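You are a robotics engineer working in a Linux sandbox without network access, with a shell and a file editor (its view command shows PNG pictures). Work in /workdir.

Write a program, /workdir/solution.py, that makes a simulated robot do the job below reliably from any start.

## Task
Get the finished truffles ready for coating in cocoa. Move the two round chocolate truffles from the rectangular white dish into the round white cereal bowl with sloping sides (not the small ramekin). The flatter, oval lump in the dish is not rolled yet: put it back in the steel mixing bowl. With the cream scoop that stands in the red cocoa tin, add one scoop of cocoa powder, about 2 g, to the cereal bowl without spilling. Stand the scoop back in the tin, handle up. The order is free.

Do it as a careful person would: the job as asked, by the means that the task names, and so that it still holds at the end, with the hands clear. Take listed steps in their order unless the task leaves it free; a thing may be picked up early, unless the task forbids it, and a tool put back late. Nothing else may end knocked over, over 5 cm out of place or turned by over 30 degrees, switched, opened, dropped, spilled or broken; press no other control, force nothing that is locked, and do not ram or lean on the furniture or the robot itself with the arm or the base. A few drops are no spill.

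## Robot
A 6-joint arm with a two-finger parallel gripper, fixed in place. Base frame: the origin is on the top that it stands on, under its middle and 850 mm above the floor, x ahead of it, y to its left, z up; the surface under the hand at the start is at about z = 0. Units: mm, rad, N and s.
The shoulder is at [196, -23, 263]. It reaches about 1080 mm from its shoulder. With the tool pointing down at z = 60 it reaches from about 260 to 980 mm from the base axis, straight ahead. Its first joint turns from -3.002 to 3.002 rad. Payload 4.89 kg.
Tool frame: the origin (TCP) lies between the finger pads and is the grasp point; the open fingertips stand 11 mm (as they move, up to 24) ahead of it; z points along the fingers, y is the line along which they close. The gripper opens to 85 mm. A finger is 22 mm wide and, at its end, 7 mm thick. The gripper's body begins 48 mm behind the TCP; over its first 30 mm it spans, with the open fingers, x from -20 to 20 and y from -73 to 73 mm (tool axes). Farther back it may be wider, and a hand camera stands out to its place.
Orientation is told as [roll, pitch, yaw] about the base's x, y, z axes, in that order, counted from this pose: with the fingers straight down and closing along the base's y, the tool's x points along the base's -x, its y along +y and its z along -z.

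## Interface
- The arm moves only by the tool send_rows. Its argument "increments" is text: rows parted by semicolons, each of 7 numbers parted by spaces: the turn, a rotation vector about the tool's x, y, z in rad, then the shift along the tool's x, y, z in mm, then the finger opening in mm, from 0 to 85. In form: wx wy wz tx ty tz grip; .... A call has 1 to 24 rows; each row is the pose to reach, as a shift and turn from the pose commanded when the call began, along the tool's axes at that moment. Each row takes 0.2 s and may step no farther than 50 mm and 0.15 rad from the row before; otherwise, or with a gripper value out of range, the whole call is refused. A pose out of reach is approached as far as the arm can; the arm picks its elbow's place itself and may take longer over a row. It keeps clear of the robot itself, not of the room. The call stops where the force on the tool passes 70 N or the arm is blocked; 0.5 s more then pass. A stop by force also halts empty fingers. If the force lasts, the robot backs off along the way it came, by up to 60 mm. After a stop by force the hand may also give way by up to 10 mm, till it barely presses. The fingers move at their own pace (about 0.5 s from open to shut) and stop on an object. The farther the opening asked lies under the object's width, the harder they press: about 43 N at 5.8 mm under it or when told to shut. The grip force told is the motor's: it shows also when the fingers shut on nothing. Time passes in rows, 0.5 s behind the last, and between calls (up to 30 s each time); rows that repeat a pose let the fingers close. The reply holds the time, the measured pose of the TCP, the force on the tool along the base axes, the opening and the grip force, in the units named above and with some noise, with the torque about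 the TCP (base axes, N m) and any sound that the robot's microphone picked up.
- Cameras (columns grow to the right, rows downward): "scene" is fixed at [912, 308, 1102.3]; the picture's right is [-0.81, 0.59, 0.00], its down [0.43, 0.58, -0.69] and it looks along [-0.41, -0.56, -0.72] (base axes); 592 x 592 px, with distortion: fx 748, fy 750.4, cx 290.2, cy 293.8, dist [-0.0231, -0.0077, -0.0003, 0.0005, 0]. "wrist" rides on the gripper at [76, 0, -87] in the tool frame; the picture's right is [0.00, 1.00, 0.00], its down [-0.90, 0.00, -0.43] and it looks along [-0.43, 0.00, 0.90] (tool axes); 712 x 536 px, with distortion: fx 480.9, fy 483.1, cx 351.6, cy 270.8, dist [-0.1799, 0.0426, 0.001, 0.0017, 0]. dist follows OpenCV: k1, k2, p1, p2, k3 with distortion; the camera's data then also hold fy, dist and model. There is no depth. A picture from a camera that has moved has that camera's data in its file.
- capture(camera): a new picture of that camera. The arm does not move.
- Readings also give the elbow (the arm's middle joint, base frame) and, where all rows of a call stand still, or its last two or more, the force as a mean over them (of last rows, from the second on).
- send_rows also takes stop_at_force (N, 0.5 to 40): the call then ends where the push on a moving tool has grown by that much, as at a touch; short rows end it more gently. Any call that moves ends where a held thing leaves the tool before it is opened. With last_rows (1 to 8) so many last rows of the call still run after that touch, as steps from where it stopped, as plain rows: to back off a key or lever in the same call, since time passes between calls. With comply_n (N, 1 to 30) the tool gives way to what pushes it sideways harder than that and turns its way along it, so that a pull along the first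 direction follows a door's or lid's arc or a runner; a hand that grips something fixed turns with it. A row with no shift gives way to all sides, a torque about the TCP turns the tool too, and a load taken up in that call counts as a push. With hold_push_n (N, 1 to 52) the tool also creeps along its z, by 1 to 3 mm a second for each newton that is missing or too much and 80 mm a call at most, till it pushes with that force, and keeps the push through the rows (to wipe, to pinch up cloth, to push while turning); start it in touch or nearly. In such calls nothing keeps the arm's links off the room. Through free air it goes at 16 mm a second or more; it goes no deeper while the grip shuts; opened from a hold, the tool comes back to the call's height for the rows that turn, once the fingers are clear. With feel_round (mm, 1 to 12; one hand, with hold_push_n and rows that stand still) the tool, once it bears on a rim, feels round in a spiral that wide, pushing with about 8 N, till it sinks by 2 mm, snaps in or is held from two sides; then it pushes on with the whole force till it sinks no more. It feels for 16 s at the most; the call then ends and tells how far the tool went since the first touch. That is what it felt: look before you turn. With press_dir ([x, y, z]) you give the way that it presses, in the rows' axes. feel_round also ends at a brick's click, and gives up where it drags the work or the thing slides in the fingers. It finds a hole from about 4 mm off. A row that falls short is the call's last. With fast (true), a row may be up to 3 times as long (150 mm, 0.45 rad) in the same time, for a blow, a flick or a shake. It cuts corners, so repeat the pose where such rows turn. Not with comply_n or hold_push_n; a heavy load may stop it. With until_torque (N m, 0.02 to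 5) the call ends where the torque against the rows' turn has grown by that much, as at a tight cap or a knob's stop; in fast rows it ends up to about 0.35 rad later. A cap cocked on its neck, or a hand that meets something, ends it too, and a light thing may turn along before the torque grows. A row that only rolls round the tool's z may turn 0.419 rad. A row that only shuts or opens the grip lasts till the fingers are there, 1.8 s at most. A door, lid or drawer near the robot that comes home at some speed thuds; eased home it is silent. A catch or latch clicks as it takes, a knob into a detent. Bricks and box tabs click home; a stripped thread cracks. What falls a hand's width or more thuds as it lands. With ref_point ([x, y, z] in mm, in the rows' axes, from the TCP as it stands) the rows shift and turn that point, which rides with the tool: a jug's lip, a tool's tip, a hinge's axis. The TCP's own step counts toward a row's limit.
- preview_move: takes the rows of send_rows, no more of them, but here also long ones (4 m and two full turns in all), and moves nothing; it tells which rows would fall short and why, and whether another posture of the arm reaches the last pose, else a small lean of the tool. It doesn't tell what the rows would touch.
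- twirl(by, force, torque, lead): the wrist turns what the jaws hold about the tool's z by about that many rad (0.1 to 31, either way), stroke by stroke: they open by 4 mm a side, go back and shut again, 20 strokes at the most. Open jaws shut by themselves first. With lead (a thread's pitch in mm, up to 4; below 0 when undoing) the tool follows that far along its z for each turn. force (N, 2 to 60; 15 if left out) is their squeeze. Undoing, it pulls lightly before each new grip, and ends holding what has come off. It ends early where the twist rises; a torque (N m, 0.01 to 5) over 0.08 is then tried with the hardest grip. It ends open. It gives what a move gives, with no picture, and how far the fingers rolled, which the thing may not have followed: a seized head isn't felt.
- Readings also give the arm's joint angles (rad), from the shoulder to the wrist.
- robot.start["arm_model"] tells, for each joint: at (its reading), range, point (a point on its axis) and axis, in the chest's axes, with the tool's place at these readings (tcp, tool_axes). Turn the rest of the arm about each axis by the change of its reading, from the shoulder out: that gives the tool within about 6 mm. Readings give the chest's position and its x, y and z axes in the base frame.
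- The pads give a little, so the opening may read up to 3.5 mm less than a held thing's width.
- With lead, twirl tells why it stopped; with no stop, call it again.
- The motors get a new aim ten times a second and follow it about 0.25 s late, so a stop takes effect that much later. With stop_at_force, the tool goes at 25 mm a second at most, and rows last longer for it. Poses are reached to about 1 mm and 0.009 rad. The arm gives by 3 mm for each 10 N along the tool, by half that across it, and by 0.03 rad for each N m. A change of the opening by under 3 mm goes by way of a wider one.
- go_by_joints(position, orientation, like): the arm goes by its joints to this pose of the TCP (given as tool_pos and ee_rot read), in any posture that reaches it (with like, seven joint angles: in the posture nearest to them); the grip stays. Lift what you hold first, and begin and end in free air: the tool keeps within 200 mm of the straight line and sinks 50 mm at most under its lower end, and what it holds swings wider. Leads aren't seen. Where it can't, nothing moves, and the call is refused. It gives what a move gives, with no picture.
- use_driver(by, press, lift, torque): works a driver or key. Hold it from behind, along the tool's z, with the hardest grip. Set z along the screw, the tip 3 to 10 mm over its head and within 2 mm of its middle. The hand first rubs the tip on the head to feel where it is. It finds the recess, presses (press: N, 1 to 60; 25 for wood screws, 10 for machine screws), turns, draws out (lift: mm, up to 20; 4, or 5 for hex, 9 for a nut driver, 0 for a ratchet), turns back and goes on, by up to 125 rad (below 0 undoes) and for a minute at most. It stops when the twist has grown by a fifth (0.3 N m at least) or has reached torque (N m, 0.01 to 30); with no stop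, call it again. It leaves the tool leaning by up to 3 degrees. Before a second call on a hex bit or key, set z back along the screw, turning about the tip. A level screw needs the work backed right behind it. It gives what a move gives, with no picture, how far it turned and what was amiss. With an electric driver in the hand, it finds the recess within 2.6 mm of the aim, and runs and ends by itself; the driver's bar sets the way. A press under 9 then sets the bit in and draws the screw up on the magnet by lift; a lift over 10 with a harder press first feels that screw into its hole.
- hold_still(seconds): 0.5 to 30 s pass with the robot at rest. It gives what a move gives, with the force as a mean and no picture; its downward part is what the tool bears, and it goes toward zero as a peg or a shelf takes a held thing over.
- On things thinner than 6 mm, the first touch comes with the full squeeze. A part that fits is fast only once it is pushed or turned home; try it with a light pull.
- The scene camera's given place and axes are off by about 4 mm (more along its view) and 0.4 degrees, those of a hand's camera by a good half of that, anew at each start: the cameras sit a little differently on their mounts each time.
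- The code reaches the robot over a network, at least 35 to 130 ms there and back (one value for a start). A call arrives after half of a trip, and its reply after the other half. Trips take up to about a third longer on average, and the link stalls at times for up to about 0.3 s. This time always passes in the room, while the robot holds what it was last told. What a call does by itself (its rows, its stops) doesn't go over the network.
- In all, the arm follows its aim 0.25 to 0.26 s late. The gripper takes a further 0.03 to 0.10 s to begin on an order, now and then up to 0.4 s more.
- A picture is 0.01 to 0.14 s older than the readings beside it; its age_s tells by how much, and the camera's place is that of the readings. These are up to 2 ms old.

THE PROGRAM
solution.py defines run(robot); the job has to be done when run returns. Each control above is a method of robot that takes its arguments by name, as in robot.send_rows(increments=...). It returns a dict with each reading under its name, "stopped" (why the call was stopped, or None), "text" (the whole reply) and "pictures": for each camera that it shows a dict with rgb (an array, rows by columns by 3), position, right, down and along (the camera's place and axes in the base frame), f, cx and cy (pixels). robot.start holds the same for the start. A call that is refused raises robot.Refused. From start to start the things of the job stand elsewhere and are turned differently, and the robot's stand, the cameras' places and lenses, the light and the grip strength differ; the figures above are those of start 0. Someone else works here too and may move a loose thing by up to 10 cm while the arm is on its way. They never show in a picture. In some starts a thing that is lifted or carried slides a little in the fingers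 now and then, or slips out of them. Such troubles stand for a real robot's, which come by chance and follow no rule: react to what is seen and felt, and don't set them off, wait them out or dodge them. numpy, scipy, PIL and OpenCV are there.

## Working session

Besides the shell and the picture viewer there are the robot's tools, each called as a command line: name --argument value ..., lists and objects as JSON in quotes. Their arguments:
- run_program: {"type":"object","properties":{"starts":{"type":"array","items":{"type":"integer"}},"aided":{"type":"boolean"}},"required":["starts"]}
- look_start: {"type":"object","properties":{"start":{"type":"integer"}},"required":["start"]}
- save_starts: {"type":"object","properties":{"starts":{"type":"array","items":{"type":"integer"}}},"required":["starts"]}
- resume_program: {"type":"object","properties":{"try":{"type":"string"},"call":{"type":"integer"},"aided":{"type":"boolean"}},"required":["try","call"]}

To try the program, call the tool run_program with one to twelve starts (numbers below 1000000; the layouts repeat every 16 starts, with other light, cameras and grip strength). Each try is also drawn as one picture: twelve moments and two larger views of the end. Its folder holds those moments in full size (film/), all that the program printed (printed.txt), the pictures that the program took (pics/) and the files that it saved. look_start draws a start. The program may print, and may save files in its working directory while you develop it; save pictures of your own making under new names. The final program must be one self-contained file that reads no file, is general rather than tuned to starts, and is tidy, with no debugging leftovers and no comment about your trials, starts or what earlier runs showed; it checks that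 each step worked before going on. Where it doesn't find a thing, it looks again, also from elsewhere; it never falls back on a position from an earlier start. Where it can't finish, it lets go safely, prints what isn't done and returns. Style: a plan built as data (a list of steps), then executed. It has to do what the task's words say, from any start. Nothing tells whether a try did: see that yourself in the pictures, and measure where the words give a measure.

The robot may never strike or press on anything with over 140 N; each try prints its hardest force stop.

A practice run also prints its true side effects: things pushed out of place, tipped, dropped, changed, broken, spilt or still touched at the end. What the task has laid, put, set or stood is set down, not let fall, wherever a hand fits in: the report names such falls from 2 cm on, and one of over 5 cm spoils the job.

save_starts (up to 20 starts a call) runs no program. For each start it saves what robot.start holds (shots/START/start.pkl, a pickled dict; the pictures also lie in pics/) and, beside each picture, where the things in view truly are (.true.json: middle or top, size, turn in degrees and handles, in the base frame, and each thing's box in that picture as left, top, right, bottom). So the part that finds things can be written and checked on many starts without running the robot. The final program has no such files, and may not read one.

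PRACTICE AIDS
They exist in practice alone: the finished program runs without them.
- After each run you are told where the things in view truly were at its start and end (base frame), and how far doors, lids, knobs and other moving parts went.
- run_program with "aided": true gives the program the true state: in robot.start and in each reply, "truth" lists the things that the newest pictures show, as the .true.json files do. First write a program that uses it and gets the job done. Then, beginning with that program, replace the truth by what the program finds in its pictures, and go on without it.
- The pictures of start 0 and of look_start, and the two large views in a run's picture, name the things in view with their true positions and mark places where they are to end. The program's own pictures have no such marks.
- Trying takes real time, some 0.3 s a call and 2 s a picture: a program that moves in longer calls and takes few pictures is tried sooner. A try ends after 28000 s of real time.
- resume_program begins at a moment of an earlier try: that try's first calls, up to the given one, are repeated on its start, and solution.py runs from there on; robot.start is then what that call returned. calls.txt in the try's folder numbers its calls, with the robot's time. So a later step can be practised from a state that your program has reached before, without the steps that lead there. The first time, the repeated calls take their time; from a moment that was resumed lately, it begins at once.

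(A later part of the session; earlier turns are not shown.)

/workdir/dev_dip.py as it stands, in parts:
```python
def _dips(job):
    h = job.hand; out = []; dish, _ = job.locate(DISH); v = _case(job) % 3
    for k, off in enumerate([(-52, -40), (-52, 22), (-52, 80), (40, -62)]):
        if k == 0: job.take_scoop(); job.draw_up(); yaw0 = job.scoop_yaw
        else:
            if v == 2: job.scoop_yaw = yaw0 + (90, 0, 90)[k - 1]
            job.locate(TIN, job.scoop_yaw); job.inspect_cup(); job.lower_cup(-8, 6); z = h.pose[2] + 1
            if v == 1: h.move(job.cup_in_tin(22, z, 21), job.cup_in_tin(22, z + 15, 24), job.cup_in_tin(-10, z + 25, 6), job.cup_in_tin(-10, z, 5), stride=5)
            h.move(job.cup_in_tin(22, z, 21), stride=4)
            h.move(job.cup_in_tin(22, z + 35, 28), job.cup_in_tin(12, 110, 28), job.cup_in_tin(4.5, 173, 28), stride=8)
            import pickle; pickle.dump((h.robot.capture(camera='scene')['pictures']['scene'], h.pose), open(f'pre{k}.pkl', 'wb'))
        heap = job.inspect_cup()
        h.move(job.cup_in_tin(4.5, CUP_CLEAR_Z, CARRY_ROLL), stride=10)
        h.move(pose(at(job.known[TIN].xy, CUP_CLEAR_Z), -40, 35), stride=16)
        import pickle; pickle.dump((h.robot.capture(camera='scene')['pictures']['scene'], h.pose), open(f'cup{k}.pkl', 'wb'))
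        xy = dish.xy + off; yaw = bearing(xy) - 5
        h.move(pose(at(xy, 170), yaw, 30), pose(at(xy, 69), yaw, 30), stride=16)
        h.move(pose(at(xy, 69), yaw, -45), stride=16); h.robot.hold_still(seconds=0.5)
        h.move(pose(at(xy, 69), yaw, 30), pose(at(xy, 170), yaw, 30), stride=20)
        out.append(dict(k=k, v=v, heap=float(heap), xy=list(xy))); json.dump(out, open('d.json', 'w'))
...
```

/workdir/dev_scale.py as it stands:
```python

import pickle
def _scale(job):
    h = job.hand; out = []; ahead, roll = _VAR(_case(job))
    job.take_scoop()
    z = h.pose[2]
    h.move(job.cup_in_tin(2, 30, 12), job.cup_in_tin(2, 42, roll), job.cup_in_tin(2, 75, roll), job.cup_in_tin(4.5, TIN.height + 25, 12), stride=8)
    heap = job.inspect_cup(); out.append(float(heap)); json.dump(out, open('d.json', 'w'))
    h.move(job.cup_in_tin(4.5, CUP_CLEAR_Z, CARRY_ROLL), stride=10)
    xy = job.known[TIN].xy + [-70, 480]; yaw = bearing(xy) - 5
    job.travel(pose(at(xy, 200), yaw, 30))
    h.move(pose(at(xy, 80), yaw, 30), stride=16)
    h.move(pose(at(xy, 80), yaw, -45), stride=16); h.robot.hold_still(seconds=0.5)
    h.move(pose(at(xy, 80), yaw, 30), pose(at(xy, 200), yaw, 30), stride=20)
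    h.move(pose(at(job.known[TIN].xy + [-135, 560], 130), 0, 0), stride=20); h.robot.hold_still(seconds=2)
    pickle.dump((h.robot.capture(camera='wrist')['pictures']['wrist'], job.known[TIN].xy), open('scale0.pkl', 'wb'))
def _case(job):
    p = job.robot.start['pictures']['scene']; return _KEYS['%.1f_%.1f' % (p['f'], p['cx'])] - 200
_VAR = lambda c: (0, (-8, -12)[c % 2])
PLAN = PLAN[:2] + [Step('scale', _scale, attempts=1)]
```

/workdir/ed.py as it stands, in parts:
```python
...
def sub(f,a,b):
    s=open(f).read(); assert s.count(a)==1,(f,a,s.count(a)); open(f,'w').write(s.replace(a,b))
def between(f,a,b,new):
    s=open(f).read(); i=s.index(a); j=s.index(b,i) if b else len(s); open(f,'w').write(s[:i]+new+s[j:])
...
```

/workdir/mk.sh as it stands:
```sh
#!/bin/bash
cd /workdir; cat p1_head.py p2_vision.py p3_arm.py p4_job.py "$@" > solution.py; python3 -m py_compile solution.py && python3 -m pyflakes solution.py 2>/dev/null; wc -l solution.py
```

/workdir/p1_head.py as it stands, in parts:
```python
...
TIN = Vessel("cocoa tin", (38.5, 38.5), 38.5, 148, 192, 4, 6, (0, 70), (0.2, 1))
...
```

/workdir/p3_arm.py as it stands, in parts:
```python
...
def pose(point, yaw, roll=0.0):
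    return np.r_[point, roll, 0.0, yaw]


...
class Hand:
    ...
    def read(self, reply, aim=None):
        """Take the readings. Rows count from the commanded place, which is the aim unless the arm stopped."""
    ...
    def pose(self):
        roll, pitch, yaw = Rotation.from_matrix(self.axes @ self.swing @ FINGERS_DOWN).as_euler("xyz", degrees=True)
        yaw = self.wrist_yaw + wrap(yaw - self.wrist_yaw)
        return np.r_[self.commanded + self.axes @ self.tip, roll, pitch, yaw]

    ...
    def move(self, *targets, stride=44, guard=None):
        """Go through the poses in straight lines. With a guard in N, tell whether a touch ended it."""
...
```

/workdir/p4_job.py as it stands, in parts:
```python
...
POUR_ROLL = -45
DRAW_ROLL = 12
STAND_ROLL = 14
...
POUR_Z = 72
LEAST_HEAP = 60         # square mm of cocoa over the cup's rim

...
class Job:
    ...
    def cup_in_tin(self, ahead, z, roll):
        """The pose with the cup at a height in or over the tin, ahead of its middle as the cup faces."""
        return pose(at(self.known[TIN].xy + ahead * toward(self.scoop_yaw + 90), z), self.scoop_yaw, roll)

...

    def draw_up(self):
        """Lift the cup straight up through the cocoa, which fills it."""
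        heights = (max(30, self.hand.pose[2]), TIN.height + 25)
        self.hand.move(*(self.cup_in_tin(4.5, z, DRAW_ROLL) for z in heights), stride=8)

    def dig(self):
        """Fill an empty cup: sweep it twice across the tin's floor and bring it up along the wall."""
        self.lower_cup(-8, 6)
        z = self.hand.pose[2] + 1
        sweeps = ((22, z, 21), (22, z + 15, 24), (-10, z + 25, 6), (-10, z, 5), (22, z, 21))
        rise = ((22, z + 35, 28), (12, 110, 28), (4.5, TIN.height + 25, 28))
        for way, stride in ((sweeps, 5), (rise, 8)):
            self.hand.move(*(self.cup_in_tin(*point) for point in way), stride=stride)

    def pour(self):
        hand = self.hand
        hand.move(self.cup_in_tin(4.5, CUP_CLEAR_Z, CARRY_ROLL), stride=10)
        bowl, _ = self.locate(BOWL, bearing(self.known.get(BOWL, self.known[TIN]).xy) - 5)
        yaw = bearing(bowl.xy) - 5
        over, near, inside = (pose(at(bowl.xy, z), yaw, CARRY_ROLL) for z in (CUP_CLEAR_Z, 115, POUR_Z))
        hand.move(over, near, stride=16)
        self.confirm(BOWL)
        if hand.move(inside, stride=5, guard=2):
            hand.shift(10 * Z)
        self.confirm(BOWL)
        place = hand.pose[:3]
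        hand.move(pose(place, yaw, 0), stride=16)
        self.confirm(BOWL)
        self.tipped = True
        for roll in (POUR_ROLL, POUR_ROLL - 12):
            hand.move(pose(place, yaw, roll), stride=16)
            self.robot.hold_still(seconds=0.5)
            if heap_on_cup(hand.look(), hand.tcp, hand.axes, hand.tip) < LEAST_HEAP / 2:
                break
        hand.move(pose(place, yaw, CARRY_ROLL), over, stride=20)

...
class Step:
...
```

```bash
cd /workdir && cat p2_vision.py p3_arm.py
```

```text
# ---------------------------------------------------------------------- seeing

class View:
    """One picture with its camera's geometry."""

    def __init__(self, picture, shift=(0, 0, 0)):
        self.rgb = np.asarray(picture["rgb"], np.float32)
        self.origin = np.add(picture["position"], shift)
        self.axes = np.array([picture["right"], picture["down"], picture["along"]], float)
        self.matrix = np.array([[picture["f"], 0, picture["cx"]],
                                [0, picture.get("fy", picture["f"]), picture["cy"]],
                                [0, 0, 1]], float)
        self.dist = np.array(picture.get("dist", np.zeros(5)), float)

    def project(self, points):
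        """Pixels of points; those far out of view land outside the picture."""
        local = (np.asarray(points, float) - self.origin) @ self.axes.T
        x, y = (local[..., i] / np.maximum(local[..., 2], 1) for i in (0, 1))
        k1, k2, p1, p2, k3 = self.dist
        r2 = x * x + y * y
        gain = 1 + r2 * (k1 + r2 * (k2 + r2 * k3))
        bent = np.stack([x * gain + 2 * p1 * x * y + p2 * (r2 + 2 * x * x),
                         y * gain + 2 * p2 * x * y + p1 * (r2 + 2 * y * y)], -1)
        pixels = bent * np.diag(self.matrix)[:2] + self.matrix[:2, 2]
        return np.where((r2 < 1.6)[..., None], pixels, -99.0)

    def rays(self, pixels):
        pixels = np.asarray(pixels, float).reshape(-1, 1, 2)
        flat = cv2.undistortPointsIter(pixels, self.matrix, self.dist, None, None,
                                       (cv2.TERM_CRITERIA_COUNT, 20, 0)).reshape(-1, 2)
        rays = np.c_[flat, np.ones(len(flat))] @ self.axes
        return rays / np.linalg.norm(rays, axis=1, keepdims=True)

    def on_plane(self, pixels, z):
        rays = self.rays(pixels)
        return self.origin + rays * ((z - self.origin[2]) / rays[:, 2:])

    def sample(self, points):
        """Colours at a 2-D array of points, and which of the points are in view."""
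        pixels = self.project(points).astype(np.float32)
        size = np.array(self.rgb.shape[1::-1])
        seen = ((pixels > 2) & (pixels < size - 3)).all(-1)
        return cv2.remap(self.rgb, pixels, None, cv2.INTER_LINEAR, borderMode=cv2.BORDER_REPLICATE), seen


def square(xy, z, reach, step):
    """A level square grid of points round xy; x grows with the columns."""
    ticks = np.arange(-reach, reach + step, step)
    x, y = np.meshgrid(ticks + xy[0], ticks + xy[1])
    return np.stack([x, y, np.full_like(x, z)], -1)


def lift(xy, z):
    return np.concatenate([xy, np.full(xy.shape[:-1] + (1,), z)], -1)


def saturation(colours):
    return 1 - colours.min(-1) / np.maximum(colours.max(-1), 1)


def edge_directions(colours, seen):
    """Direction of the edge at each pixel, as a double-angle vector of length up to 1."""
    image = cv2.GaussianBlur(np.sqrt(colours), (0, 0), 0.8)
    gx, gy = cv2.Sobel(image, cv2.CV_32F, 1, 0) / 8, cv2.Sobel(image, cv2.CV_32F, 0, 1) / 8
    xx, yy, xy = (cv2.GaussianBlur(t.sum(-1), (0, 0), 0.8) for t in (gx * gx, gy * gy, gx * gy))
    weight = (seen / (xx + yy + 0.12)).astype(np.float32)
    return (xx - yy) * weight, 2 * xy * weight


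def fit_rim(view, vessel):
    """The vessel moved onto the nearby edge, and the share of its rim in view that fits."""
    points, normals = vessel.outline()
    pixel = apart(view.origin, at(vessel.xy, vessel.height)) / view.matrix[0, 0]
    pose, share = np.r_[vessel.xy, vessel.angle, 0.0], 0.0
    for reach in (4 + 0.06 * vessel.half[0], 2 + 2 * pixel):
        axes = turn(Z, pose[2])[:2, :2].T
        arm, out = (1 + pose[3]) * points @ axes, normals @ axes
        offsets = np.arange(-reach, reach, pixel / 2)
        across = (pose[:2] + arm)[:, None] + offsets[None, :, None] * out[:, None]
        colours, seen = view.sample(lift(across, vessel.height))
        colours = cv2.GaussianBlur(np.sqrt(colours), (7, 1), 1.5)
        contrast = np.linalg.norm(np.gradient(colours, axis=1), axis=-1)
        seen = seen.all(1)
        usable = seen & (contrast.max(1) > 0.12)
        if usable.sum() < 30:
            return vessel, 0.0
        misfit = offsets[contrast.argmax(1)][usable]
        slopes = np.c_[out, np.radians(arm[:, 0] * out[:, 1] - arm[:, 1] * out[:, 0]), (arm * out).sum(1)][usable]
        change = np.zeros(4)
        for spread in np.geomspace(reach, max(pixel, 0.8), 12):
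            weighted = slopes.T / (1 + ((misfit - slopes @ change) / spread) ** 2)
            change = np.linalg.solve(weighted @ slopes + np.diag([0.01, 0.01, 0.1, 3000]), weighted @ misfit)
        pose += change
        share = (np.abs(misfit - slopes @ change) < 1.5 + pixel).sum() / seen.sum()
    return replace(vessel, xy=pose[:2], angle=pose[2], scale=1 + pose[3]), share * (abs(pose[3]) < 0.1)


def has_right_colour(view, vessel):
    points = vessel.outline()[0] @ turn(Z, vessel.angle)[:2, :2].T
    rings = vessel.xy + np.linspace(0.45, 0.85, 5)[:, None, None] * points
    colours, seen = view.sample(lift(rings, vessel.height))
    if not seen.any():
        return False
    colour = np.median(colours[seen], axis=0)
    return (vessel.brightness[0] <= colour.max() <= vessel.brightness[1]
            and vessel.saturation[0] <= saturation(colour) <= vessel.saturation[1])


def find_vessel(view, vessel, around, reach, others=()):
    """The vessel where the picture shows its rim near a place and clear of others, or None."""
    step = max(vessel.half[0] / 40, 1.8)
    grid = square(around, vessel.height, reach + 1.3 * vessel.half[0], step)
    colours, seen = view.sample(grid)
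    cos2, sin2 = edge_directions(colours, seen)
    points, normals = vessel.outline()
    best, best_angle = np.zeros(seen.shape, np.float32), np.zeros(seen.shape)
    margin = int(np.hypot(*vessel.half) / step) + 2
    cos2, sin2, visible = (np.pad(image, margin).astype(np.float32) for image in (cos2, sin2, seen))
    for angle in [0] if vessel.is_round else range(0, 180, 4):
        axes = turn(Z, angle)[:2, :2].T
        score, in_view = np.zeros_like(best), np.zeros_like(best)
        for (column, row), (nx, ny) in zip(np.rint(points @ axes / step).astype(int)[::2] + margin,
                                           (normals @ axes).astype(np.float32)[::2]):
            window = np.s_[row:row + len(best), column:column + len(best)]
            score += (nx * nx - ny * ny) * cos2[window] + 2 * nx * ny * sin2[window]
            in_view += visible[window]
        score /= np.maximum(in_view, 0.3 * len(points))
        best_angle[score > best] = angle
        best = np.maximum(best, score)
    best[np.linalg.norm(grid[..., :2] - around, axis=-1) > reach] = 0
    peaks = np.argwhere((best > 0.42) & (best == cv2.dilate(best, np.ones((15, 15)))))
    for row, column in sorted(peaks, key=lambda peak: -best[tuple(peak)])[:12]:
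        guess = replace(vessel, xy=grid[row, column, :2], angle=best_angle[row, column])
        is_free = all(other.outside(guess.xy) > 0.6 * vessel.half[1] for other in others)
        if is_free and has_right_colour(view, guess):
            found, share = fit_rim(view, guess)
            if share > 0.45:
                return found
    return None


@dataclass(frozen=True, eq=False)
class Piece:
    """A piece of chocolate as seen from above."""
    xy: np.ndarray
    length: float
    width: float
    angle: float           # of its long axis
    shade: float           # its brightness over that of what it lies on
    fit: float             # share of its outline that shows as a sharp edge

    @property
    def elongation(self):
        return self.length / self.width

    def across(self, yaw):
        """Its width between fingers that come with this yaw."""
        return self.width + (self.length - self.width) * np.sin(np.radians(self.angle - yaw)) ** 2


def trace_piece(view, xy, z):
    """The piece round a place, from the sharp edge of its outline, or None."""
    middle = at(xy, z)
    sight = (middle - view.origin) / apart(middle, view.origin)
    away = toward(bearing(sight))
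    stretch = np.eye(2) - (1 + 1 / sight[2]) * np.outer(away, away)
    angles, radii = np.arange(0, 360, 6.0), np.arange(0, 32, 0.4)
    spokes = toward(angles).T
    waves = np.c_[np.ones(len(angles)), spokes, toward(2 * angles).T]
    for _ in range(3):
        points = lift(xy + radii[None, :, None] * (spokes @ stretch)[:, None], z)
        colours, seen = view.sample(points)
        seen &= view.project(points)[..., 1] < FINGERTIP_ROW * len(view.rgb)
        if not seen[:, radii < 20].all():
            return None
        blue = grey_opening(colours[..., 2], (3, 11)) + 12
        rise = np.log(np.roll(blue, -3, 1) / np.roll(blue, 3, 1))
        rise *= seen & (radii > 8) & (radii < 29)
        edge = rise.argmax(1)
        shape = np.r_[np.median(radii[edge]), np.zeros(4)]
        for spread in (6, 4, 3, 2, 1.5, 1, 1):
            weighted = waves.T / (1 + ((radii[edge] - waves @ shape) / spread) ** 2)
            shape = np.linalg.solve(weighted @ waves, weighted @ radii[edge])
        xy = xy + shape[1:3] @ stretch
    sharp = (rise.max(1) > 0.22) & (np.abs(radii[edge] - waves @ shape) < 2.5)
    oval = np.hypot(*shape[3:])
    length, width = 2 * (shape[0] + oval), 2 * (shape[0] - oval)
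    if sharp.mean() < 0.6 or not (22 < width < 39 and 27 < length < min(52, 2 * width)):
        return None
    shade = np.median(colours[:, radii < 10, 0]) / np.median(colours[:, -1, 0])
    return Piece(xy, length, width, bearing(shape[3:]) / 2, shade, sharp.mean())


def find_pieces(view, around, z, reach):
    """The dark, truffle-sized things within reach of a place, taken to lie at height z."""
    grid = square(around, z, reach + 30, 1.0)
    colours, seen = view.sample(grid)
    blue = cv2.medianBlur(colours[..., 2].astype(np.uint8), 7)
    ground = cv2.morphologyEx(blue, cv2.MORPH_CLOSE, np.ones((56, 56)))
    shade = cv2.GaussianBlur(np.log((blue + 12.0) / (ground + 12.0)), (0, 0), 5)
    clear = seen & (view.project(grid)[..., 1] < FINGERTIP_ROW * len(view.rgb))
    spots = 6 * np.argwhere((clear & (shade < -0.4))[::6, ::6])
    traced, pieces = [], []
    for row, column in sorted(spots, key=lambda spot: shade[tuple(spot)])[:120]:
        xy = grid[row, column, :2]
        if not any(other.fit > 0.85 and apart(xy, other.xy) < 20 for other in traced):
            traced += filter(None, [trace_piece(view, xy, z)])
    for piece in sorted(traced, key=lambda piece: -piece.fit):
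        if all(apart(piece.xy, other.xy) > 22 for other in pieces):
            pieces.append(piece)
    return [piece for piece in pieces if apart(piece.xy, around) < reach]


def piece_in_hand(view, tcp, axes):
    """Where along the tool a piece between the pads seems to begin and end, or None."""
    ahead, across = np.meshgrid(np.arange(-30.0, 62), np.linspace(-7, 7, 9), indexing="ij")
    colours, _ = view.sample(tcp + np.stack([0 * ahead, across, ahead], -1) @ axes.T)
    dark = np.r_[False, median_filter(np.median(colours.max(-1), axis=1), 7) < 75, False]
    runs = np.flatnonzero(np.diff(dark)).reshape(-1, 2)
    for first, last in runs:
        near, far = ahead[first, 0], ahead[last - 1, 0]
        if far - near > 30 and near < 10 and far > 15:
            return np.array([near, far])
    return None


def outline_contrast(view, points, outwards, gap):
    """How much whiter the picture is just inside an outline than just outside it, from 0 to 1."""
    inner, seen = view.sample(points - gap * outwards)
    outer, _ = view.sample(points + gap * outwards)
    inner, outer = (np.maximum(colours[..., 2] - 0.4 * colours[..., 0], 0) for colours in (inner, outer))
    return (np.clip((inner - outer) / (inner + outer + 25), -0.1, 0.4) / 0.4 * seen).mean(-1)


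def handle_direction(ring, heading, tin):
    """From the ring down the handle, for a scoop whose cup is in the middle of the tin."""
    lean = tin.xy + 1.3 * np.moveaxis(toward(heading), 0, -1) - ring[..., :2]
    drop = np.sqrt(np.maximum(CUP_REACH ** 2 - (lean ** 2).sum(-1, keepdims=True), 1))
    return np.concatenate([lean, -drop], -1) / CUP_REACH


def ring_fit(views, tin, guesses, gap):
    """For each guess (x, y, z, heading) of the scoop's ring, how well the pictures agree."""
    ring, heading = guesses[:, :3], guesses[:, 3]
    along = handle_direction(ring, heading, tin)
    side = np.cross(lift(toward(heading).T, 0), along)
    side /= np.linalg.norm(side, axis=1, keepdims=True)
    cos, sin = toward(np.arange(25, 336, 5.0))[:, None, :, None]
    radial = cos * along[:, None] + sin * side[:, None]
    tangent = cos * side[:, None] - sin * along[:, None]
    middle = ring[:, None] + RING_RADIUS * radial
    fits = []
    for view in views:
        out = np.cross(tangent, middle - view.origin)
        out *= np.sign((out * radial).sum(-1, keepdims=True)) / np.linalg.norm(out, axis=-1, keepdims=True)
        fits.append(outline_contrast(view, middle + RING_TUBE * out, out, gap))
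    return np.mean(fits, axis=0)


def find_ring(views, tin):
    """Middle of the scoop's ring above the tin, the way its cup faces, and how well that fits."""
    lean, radius, z, twist = (grid.ravel() for grid in np.meshgrid(
        np.arange(0, 360, 4.0), np.arange(28, 44, 3.0), np.arange(168, 187, 4.5), np.arange(-60, 61, 20.0)))
    guesses = np.c_[tin.xy + radius[:, None] * toward(lean).T, z, lean - 180 + twist]
    fits = np.concatenate([ring_fit(views, tin, part, 2.5) for part in np.array_split(guesses, 10)])
    best = guesses[(fits - 0.008 * (z - z.min()) - 0.002 * np.abs(twist)).argmax()]
    moves = np.stack(np.meshgrid(*[np.arange(-3, 4)] * 4), -1).reshape(-1, 4) * [1, 1, 1, 4]
    for size, gap in ((1.5, 2.5), (0.8, 1.8), (0.4, 1.2), (0.2, 1.2)):
        guesses = best + size * moves
        fits = ring_fit(views, tin, guesses, gap)
        best = guesses[fits > fits.max() - 0.01].mean(0)
    return best[:3], wrap(best[3]), fits.max()


def find_cup(view, tcp, axes, expected):
    """The cup's middle in tool axes, seen from the side against the tin's mouth, or None."""
    swing, sway = (grid.ravel() for grid in np.meshgrid(np.arange(-45, 46, 1.0), np.arange(-8, 8.1, 0.5)))
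    places = np.c_[swing, sway + expected[1], np.sqrt(np.dot(expected, expected) - swing ** 2)]
    middles = tcp + places @ axes.T
    sideways = np.cross(axes[:, 1], middles - view.origin)
    sideways /= np.linalg.norm(sideways, axis=1, keepdims=True)
    cos, sin = toward(np.arange(-85, 86, 5.0))[:, None, :, None]
    out = sin * sideways[:, None] - cos * axes[:, 1]
    fits = outline_contrast(view, middles[:, None] + (CUP_RADIUS - 1.5) * out, out, 2.0)
    return places[fits > fits.max() - 0.03].mean(0) if fits.max() > 0.55 else None


def is_cocoa(colours, white):
    """Which colours are those of cocoa powder, given that of something white beside it."""
    red, green, blue = np.moveaxis(np.maximum(colours, 1) / white, -1, 0)
    return (red > 0.24) & (red < 0.8) & (green > 0.48 * red) & (green < 0.8 * red) & (blue > 0.78 * green)


def heap_on_cup(view, tcp, axes, cup):
    """Area in square mm of the cocoa that stands over the cup's rim, seen from the side."""
    middle = tcp + axes @ cup
    sideways = np.cross(axes[:, 1], middle - view.origin)
    sideways /= np.linalg.norm(sideways)
    across, over = np.meshgrid(np.arange(-24, 24, 0.5), np.arange(-12, 18, 0.5))
    colours, _ = view.sample(middle + across[..., None] * sideways + over[..., None] * axes[:, 1])
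    white = np.median(colours[(over < -6) & (np.abs(across) < 10)], axis=0)
    cocoa = cv2.morphologyEx(np.uint8(is_cocoa(colours, white) & (over > -3)), cv2.MORPH_OPEN, np.ones((4, 4)))
    return cocoa.sum() / 4


def brown_area(view, bowl):
    """Area in square mm that chocolate and cocoa cover in the cereal bowl."""
    grid = square(bowl.xy, 16, 55, 0.5)
    colours = cv2.medianBlur(view.sample(grid)[0], 5)
    inside = np.linalg.norm(grid[..., :2] - bowl.xy, axis=-1) < 55
    red, green, blue = np.moveaxis(colours / np.percentile(colours[inside], 75, axis=0), -1, 0)
    brown = np.uint8(((blue < 0.25) | (green < 0.85 * red)) & inside)
    return cv2.morphologyEx(brown, cv2.MORPH_CLOSE, np.ones((9, 9))).sum() / 4


# ---------------------------------------------------------------------- moving

FINGERS_DOWN = np.diag([-1.0, 1.0, -1.0])
WIDE_OPEN = 85
CLEAR_Z = 245           # with the TCP this high the fingers pass over everything


def pose(point, yaw, roll=0.0):
    return np.r_[point, roll, 0.0, yaw]


def axes_of(target):
    return Rotation.from_euler("xyz", target[3:], degrees=True).as_matrix() @ FINGERS_DOWN


def drawn_back(target, distance):
    """The pose moved back along its own fingers."""
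    return target - np.r_[distance * axes_of(target)[:, 2], 0, 0, 0]


def within_reach(xy, radius=880):
    """The place, or the nearest to it at which the arm can also rise high."""
    return xy * min(1, radius / np.linalg.norm(xy))


def usable_yaws(xy, yaw, period):
    """The yaws that differ from yaw by whole periods and that the wrist can take over a place."""
    middle = bearing(xy) - 12
    return [y for y in yaw % period + period * np.arange(-360 // period, 360 // period) if abs(y - middle) < 150]


def hand_outline(opening):
    """Points on the outside of the fingers, the gripper's body and the camera, in tool axes."""
    gap = opening / 2
    sections = ((11, gap + 7, 21), (11, gap + 9, 0), (11, gap + 16, -15), (11, gap + 26, -30),
                (20, 73, -48), (38, 60, -78), (38, 38, -130))
    points = [(i * x, j * y, z) for x, y, z in sections for i in (-1, 1) for j in (-1, 1)]
    return np.array(points + [(CAMERA_OUT + 22, y, 22 - CAMERA_BACK) for y in (-22, 22)], float)


class Hand:
    """The arm, steered by poses (x, y, z, roll, pitch, yaw) of the TCP or of a held tool's tip."""

    def __init__(self, robot):
        self.robot = robot
        self.opening = WIDE_OPEN
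        self.camera_error = np.zeros(3)
        self.steer()
        self.read(robot.start)

    def read(self, reply, aim=None):
        """Take the readings. Rows count from the commanded place, which is the aim unless the arm stopped."""
        self.tcp = np.array(reply["tool_pos"], float)
        reached = aim is not None and not reply["stopped"] and apart(aim, self.tcp) < 4
        self.commanded = aim + 0.3 * (self.tcp - aim) if reached else self.tcp
        self.axes = Rotation.from_euler("xyz", reply["ee_rot"]).as_matrix() @ FINGERS_DOWN
        self.width = reply["width"]
        self.wrist_yaw = np.degrees(reply["joint angles"][0] - reply["joint angles"][-1])

    def steer(self, tip=(0, 0, 0)):
        """From now on, poses are those of this point in tool axes and of the line to it."""
        self.tip = np.array(tip, float)
        self.swing = turn(Y, np.degrees(np.arctan2(tip[0], tip[2])))

    @property
    def pose(self):
        roll, pitch, yaw = Rotation.from_matrix(self.axes @ self.swing @ FINGERS_DOWN).as_euler("xyz", degrees=True)
        yaw = self.wrist_yaw + wrap(yaw - self.wrist_yaw)
        return np.r_[self.commanded + self.axes @ self.tip, roll, pitch, yaw]

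    def tool_at(self, target):
        axes = axes_of(target) @ self.swing.T
        return target[:3] - axes @ self.tip, axes

    def row(self, target):
        tcp, axes = self.tool_at(target)
        numbers = np.r_[Rotation.from_matrix(self.axes.T @ axes).as_rotvec(), (tcp - self.commanded) @ self.axes]
        return " ".join(f"{number:.4f}" for number in numbers) + f" {self.opening:.1f}"

    def move(self, *targets, stride=44, guard=None):
        """Go through the poses in straight lines. With a guard in N, tell whether a touch ended it."""
        path, last = [], self.pose
        for target in targets:
            rows = max(apart(last[:3], target[:3]) / stride, apart(last[3:], target[3:]) / min(7.5, stride / 3.5))
            path += list(np.linspace(last, target, int(rows) + 2)[1:])
            last = target
        options = {"stop_at_force": guard} if guard else {}
        for first in range(0, len(path), 22):
            part = path[first:first + 22]
            reply = self.robot.send_rows(increments="; ".join(map(self.row, part + part[-1:] * 2)), **options)
            aim = self.tool_at(part[-1])[0]
            self.read(reply, aim)
            if reply["stopped"]:
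                if guard and "as much as was asked" in reply["stopped"]:
                    return True
                raise Trouble(reply["stopped"])
            if apart(self.tcp, aim) > 8 or apart(self.pose[3:], part[-1][3:]) > 3:
                raise OutOfReach("the arm did not reach its aim")
        return False

    def shift(self, by, **options):
        return self.move(self.pose + np.r_[by, 0, 0, 0], **options)

    def grip(self, opening):
        self.opening = float(np.clip(opening, 0, WIDE_OPEN))
        rows = "; ".join([f"0 0 0 0 0 0 {self.opening:.1f}"] * 3)
        self.read(self.robot.send_rows(increments=rows), self.commanded)

    def squeeze(self, opening):
        """Close by a millimetre a row, so as not to overshoot into something soft; tell whether it holds."""
        self.opening = float(opening)
        steps = min(int(self.width - opening), 12)
        rows = (f"0 0 0 0 0 0 {opening + max(left, 0):.1f}" for left in range(steps, -3, -1))
        reply = self.robot.send_rows(increments="; ".join(rows))
        self.read(reply, self.commanded)
        return not reply["stopped"]

    def look(self):
        return View(self.robot.capture(camera="wrist")["pictures"]["wrist"], self.axes @ self.camera_error)

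    def nearest_yaw(self, xy, yaw, period):
        return min(usable_yaws(xy, yaw, period) or [wrap(yaw)], key=lambda y: abs(y - self.pose[5]))
```

```bash
cd /workdir; cat ed.py sc.py sa.py endpics.py; cat dev_force.py
```

```text
import re
def sub(f,a,b):
    s=open(f).read(); assert s.count(a)==1,(f,a,s.count(a)); open(f,'w').write(s.replace(a,b))
def between(f,a,b,new):
    s=open(f).read(); i=s.index(a); j=s.index(b,i) if b else len(s); open(f,'w').write(s[:i]+new+s[j:])
H='p1_head.py';V='p2_vision.py';A='p3_arm.py';J='p4_job.py'
from tv import *
from mont import mont
o=[];lab=[]
for d in sorted(glob.glob(f'runs/{sys.argv[1]}_start*')):
    if not os.path.exists(d+'/d.json'): continue
    H=json.load(open(d+'/d.json'))
    for k in range(len(H)):
        if not os.path.exists(f'{d}/scale{k}.pkl'): continue
        p,xy=pickle.load(open(f'{d}/scale{k}.pkl','rb')); v=View(p)
        g=square(xy+[-110,515],18,110,0.8)
        o.append(np.ascontiguousarray(np.rot90((255*(v.sample(g)[0]/255)**0.7)[::-1,:,::-1].astype(np.uint8),1))); lab.append(f'{d[14:]} {k} h{H[k]:.0f}')
mont(o,int(sys.argv[2]),'v/a.png',float(sys.argv[3]),lab)
from tv import *
for r in sys.argv[1:]:
    o=[]
    for d in sorted(glob.glob(f'runs/{r}_start*')):
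        if not os.path.exists(f'{d}/scale0.pkl'): continue
        p,xy=pickle.load(open(f'{d}/scale0.pkl','rb')); v=View(p)
        c=cv2.GaussianBlur(v.sample(square(xy+[-65,482],24,36,0.5))[0],(0,0),1); bg=np.median(c.reshape(-1,3),0); q=c/bg
        o.append(f"{d[14:]}:{((q[...,0]>1.22*q[...,2])).sum()/4:.0f}")
    print(r,*o)
from tv import *
from mont import mont
from dose import heap_area,num
import re
o=[];lab=[]
ds=sorted(glob.glob(f'runs/{sys.argv[1]}_start*'),key=lambda d:int(d.split('start')[1]))
for d in ds:
    r=d[5:]; C=caps(r)
    vs=[v for v in C.values() if any('brown_area' in x for x in v.res)]
    if not vs: continue
    v=vs[-1]; xy=num(v.res[0])[:2]
    o.append(v.sample(square(xy,20,80,0.5))[0][...,::-1].astype(np.uint8)); lab.append(r[9:]+' '+v.res[-1].split()[-1])
mont(o,4,'v/a.png',1.0,lab)
o=[]
for d in ds:
    f=sorted(glob.glob(d+'/film/*.png'))
    i=cv2.imread(f[3]); o.append(i)
mont(o,4,'v/b.png',0.55,[d[14:] for d in ds])

_S = {'step': '', 'done': False, 'case': None}
def _drop(job, to):
    h = job.hand; _S['done'] = True
    _move(h, to, stride=15); o = h.opening; h.grip(max(o, h.width) + 14); h.grip(o)
    _p('FORCED DROP at', h.tcp); raise Trouble('a held thing left the tool')
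_move = Hand.move
def _m(h, *t, **k):
    job, c, st = _S['job'], _S['case'], _S['step']; p = h.pose; e = t[-1]
    mid = lambda f, a=p: a + f * (e - a)
    if not _S['done']:
        rise = e[2] - p[2] > 60 and apart(p[:2], e[:2]) < 15; far = apart(p[:2], e[:2]) > 120
        if job.load:
            if c == 0 and 'lump' in st and rise: _drop(job, mid(0.5))
            if c == 1 and 'lump' in st and far: _drop(job, np.r_[mid(0.5)[:2], 158, mid(0.5)[3:]])
            if c == 2 and 'first' in st and rise: _drop(job, mid(0.8))
            if c == 3 and 'first' in st and far: _drop(job, np.r_[job.known[DISH].xy + [-90, 160], 116, p[3:]])
            if c == 4 and 'second' in st and far: _drop(job, np.r_[job.known[BOWL].xy + [10, -25], 125, p[3:]])
            if c == 12 and 'second' in st and far: _drop(job, np.r_[job.known[DISH].xy + [0, 108], 116, p[3:]])
            if c == 13 and 'first' in st and far: _drop(job, np.r_[job.known[BOWL].xy + [0, -90], 116, p[3:]])
        if job.has_scoop:
            if c == 5 and rise: _drop(job, mid(0.25))
            if c == 6 and rise: _drop(job, mid(0.8))
            if c == 8 and 'stand' in st and k.get('guard'): _drop(job, p)
    return _move(h, *t, **k)
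Hand.move = _m
_heap0 = heap_on_cup
def heap_on_cup(*a):
    r = _heap0(*a)
    if _S['case'] in (7, 14, 15) and not _S['done']: _S['done'] = True; return 0
    return r
_lower = Job.lower_cup
def _l(job, *a):
    if _S['case'] == 9: raise Trouble('forced')
    return _lower(job, *a)
Job.lower_cup = _l
_fv = find_vessel
def find_vessel(view, *a):
    if _S['case'] == 10 and view.rgb.shape[0] == view.rgb.shape[1]: return None
    return _fv(view, *a)
_carry2 = carry_out; _SH = []
def carry_out(job, step):
    p = job.robot.start['pictures']['scene']
    _S.update(step=step.name, job=job, case=_KEYS['%.1f_%.1f' % (p['f'], p['cx'])] - 200)
    if _S['case'] == 11:
        for k, v in job.known.items():
            if k is not PROCESSOR and not any(v is s for s in _SH):
                job.known[k] = replace(v, xy=v.xy + 95 * toward(np.random.uniform(0, 360))); _SH.append(job.known[k])
    return _carry2(job, step)
```

```bash
cd /workdir && cp p4_job.py v/p4_before_trim.py && python3 - <<'E'
from ed import *
between(J,'    def draw_up(self):','    def dig(self):','''    def draw_up(self):
        """Lift the cup through the cocoa with its mouth tipped down a little, so that it is not overfilled."""
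        low = self.hand.pose[2] + 2
        way = ((1.3, low, DRAW_ROLL), (1.3, max(low, 60), DRAW_ROLL), (-3, 100, DRAW_ROLL),
               (2, 110, STAND_ROLL), (4.5, TIN.height + 25, STAND_ROLL))
        self.hand.move(*(self.cup_in_tin(*point) for point in way), stride=8)

''')
sub(J,'DRAW_ROLL = 12','DRAW_ROLL = -10')
sub(J,'LEAST_HEAP = 60 ','LEAST_HEAP = 28 ')
sub(J,'< LEAST_HEAP / 2:','< LEAST_HEAP:')
s=open('dev_scale.py').read()
a=s.index("    z = h.pose[2]"); b=s.index("    heap =")
s=s[:a]+"    job.draw_up()\n"+s[b:]
s=s.replace("; ahead, roll = _VAR(_case(job))","")
s=s[:s.index("def _case")]+"PLAN = PLAN[:2] + [Step('scale', _scale, attempts=1)]\n"
open('dev_scale.py','w').write(s)
E
cat dev_scale.py; ./mk.sh dev.py dev_scale.py
```

```text
import pickle
def _scale(job):
    h = job.hand; out = []
    job.take_scoop()
    job.draw_up()
    heap = job.inspect_cup(); out.append(float(heap)); json.dump(out, open('d.json', 'w'))
    h.move(job.cup_in_tin(4.5, CUP_CLEAR_Z, CARRY_ROLL), stride=10)
    xy = job.known[TIN].xy + [-70, 480]; yaw = bearing(xy) - 5
    job.travel(pose(at(xy, 200), yaw, 30))
    h.move(pose(at(xy, 80), yaw, 30), stride=16)
    h.move(pose(at(xy, 80), yaw, -45), stride=16); h.robot.hold_still(seconds=0.5)
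    h.move(pose(at(xy, 80), yaw, 30), pose(at(xy, 200), yaw, 30), stride=20)
    h.move(pose(at(job.known[TIN].xy + [-135, 560], 130), 0, 0), stride=20); h.robot.hold_still(seconds=2)
    pickle.dump((h.robot.capture(camera='wrist')['pictures']['wrist'], job.known[TIN].xy), open('scale0.pkl', 'wb'))
PLAN = PLAN[:2] + [Step('scale', _scale, attempts=1)]
1163 solution.py
```

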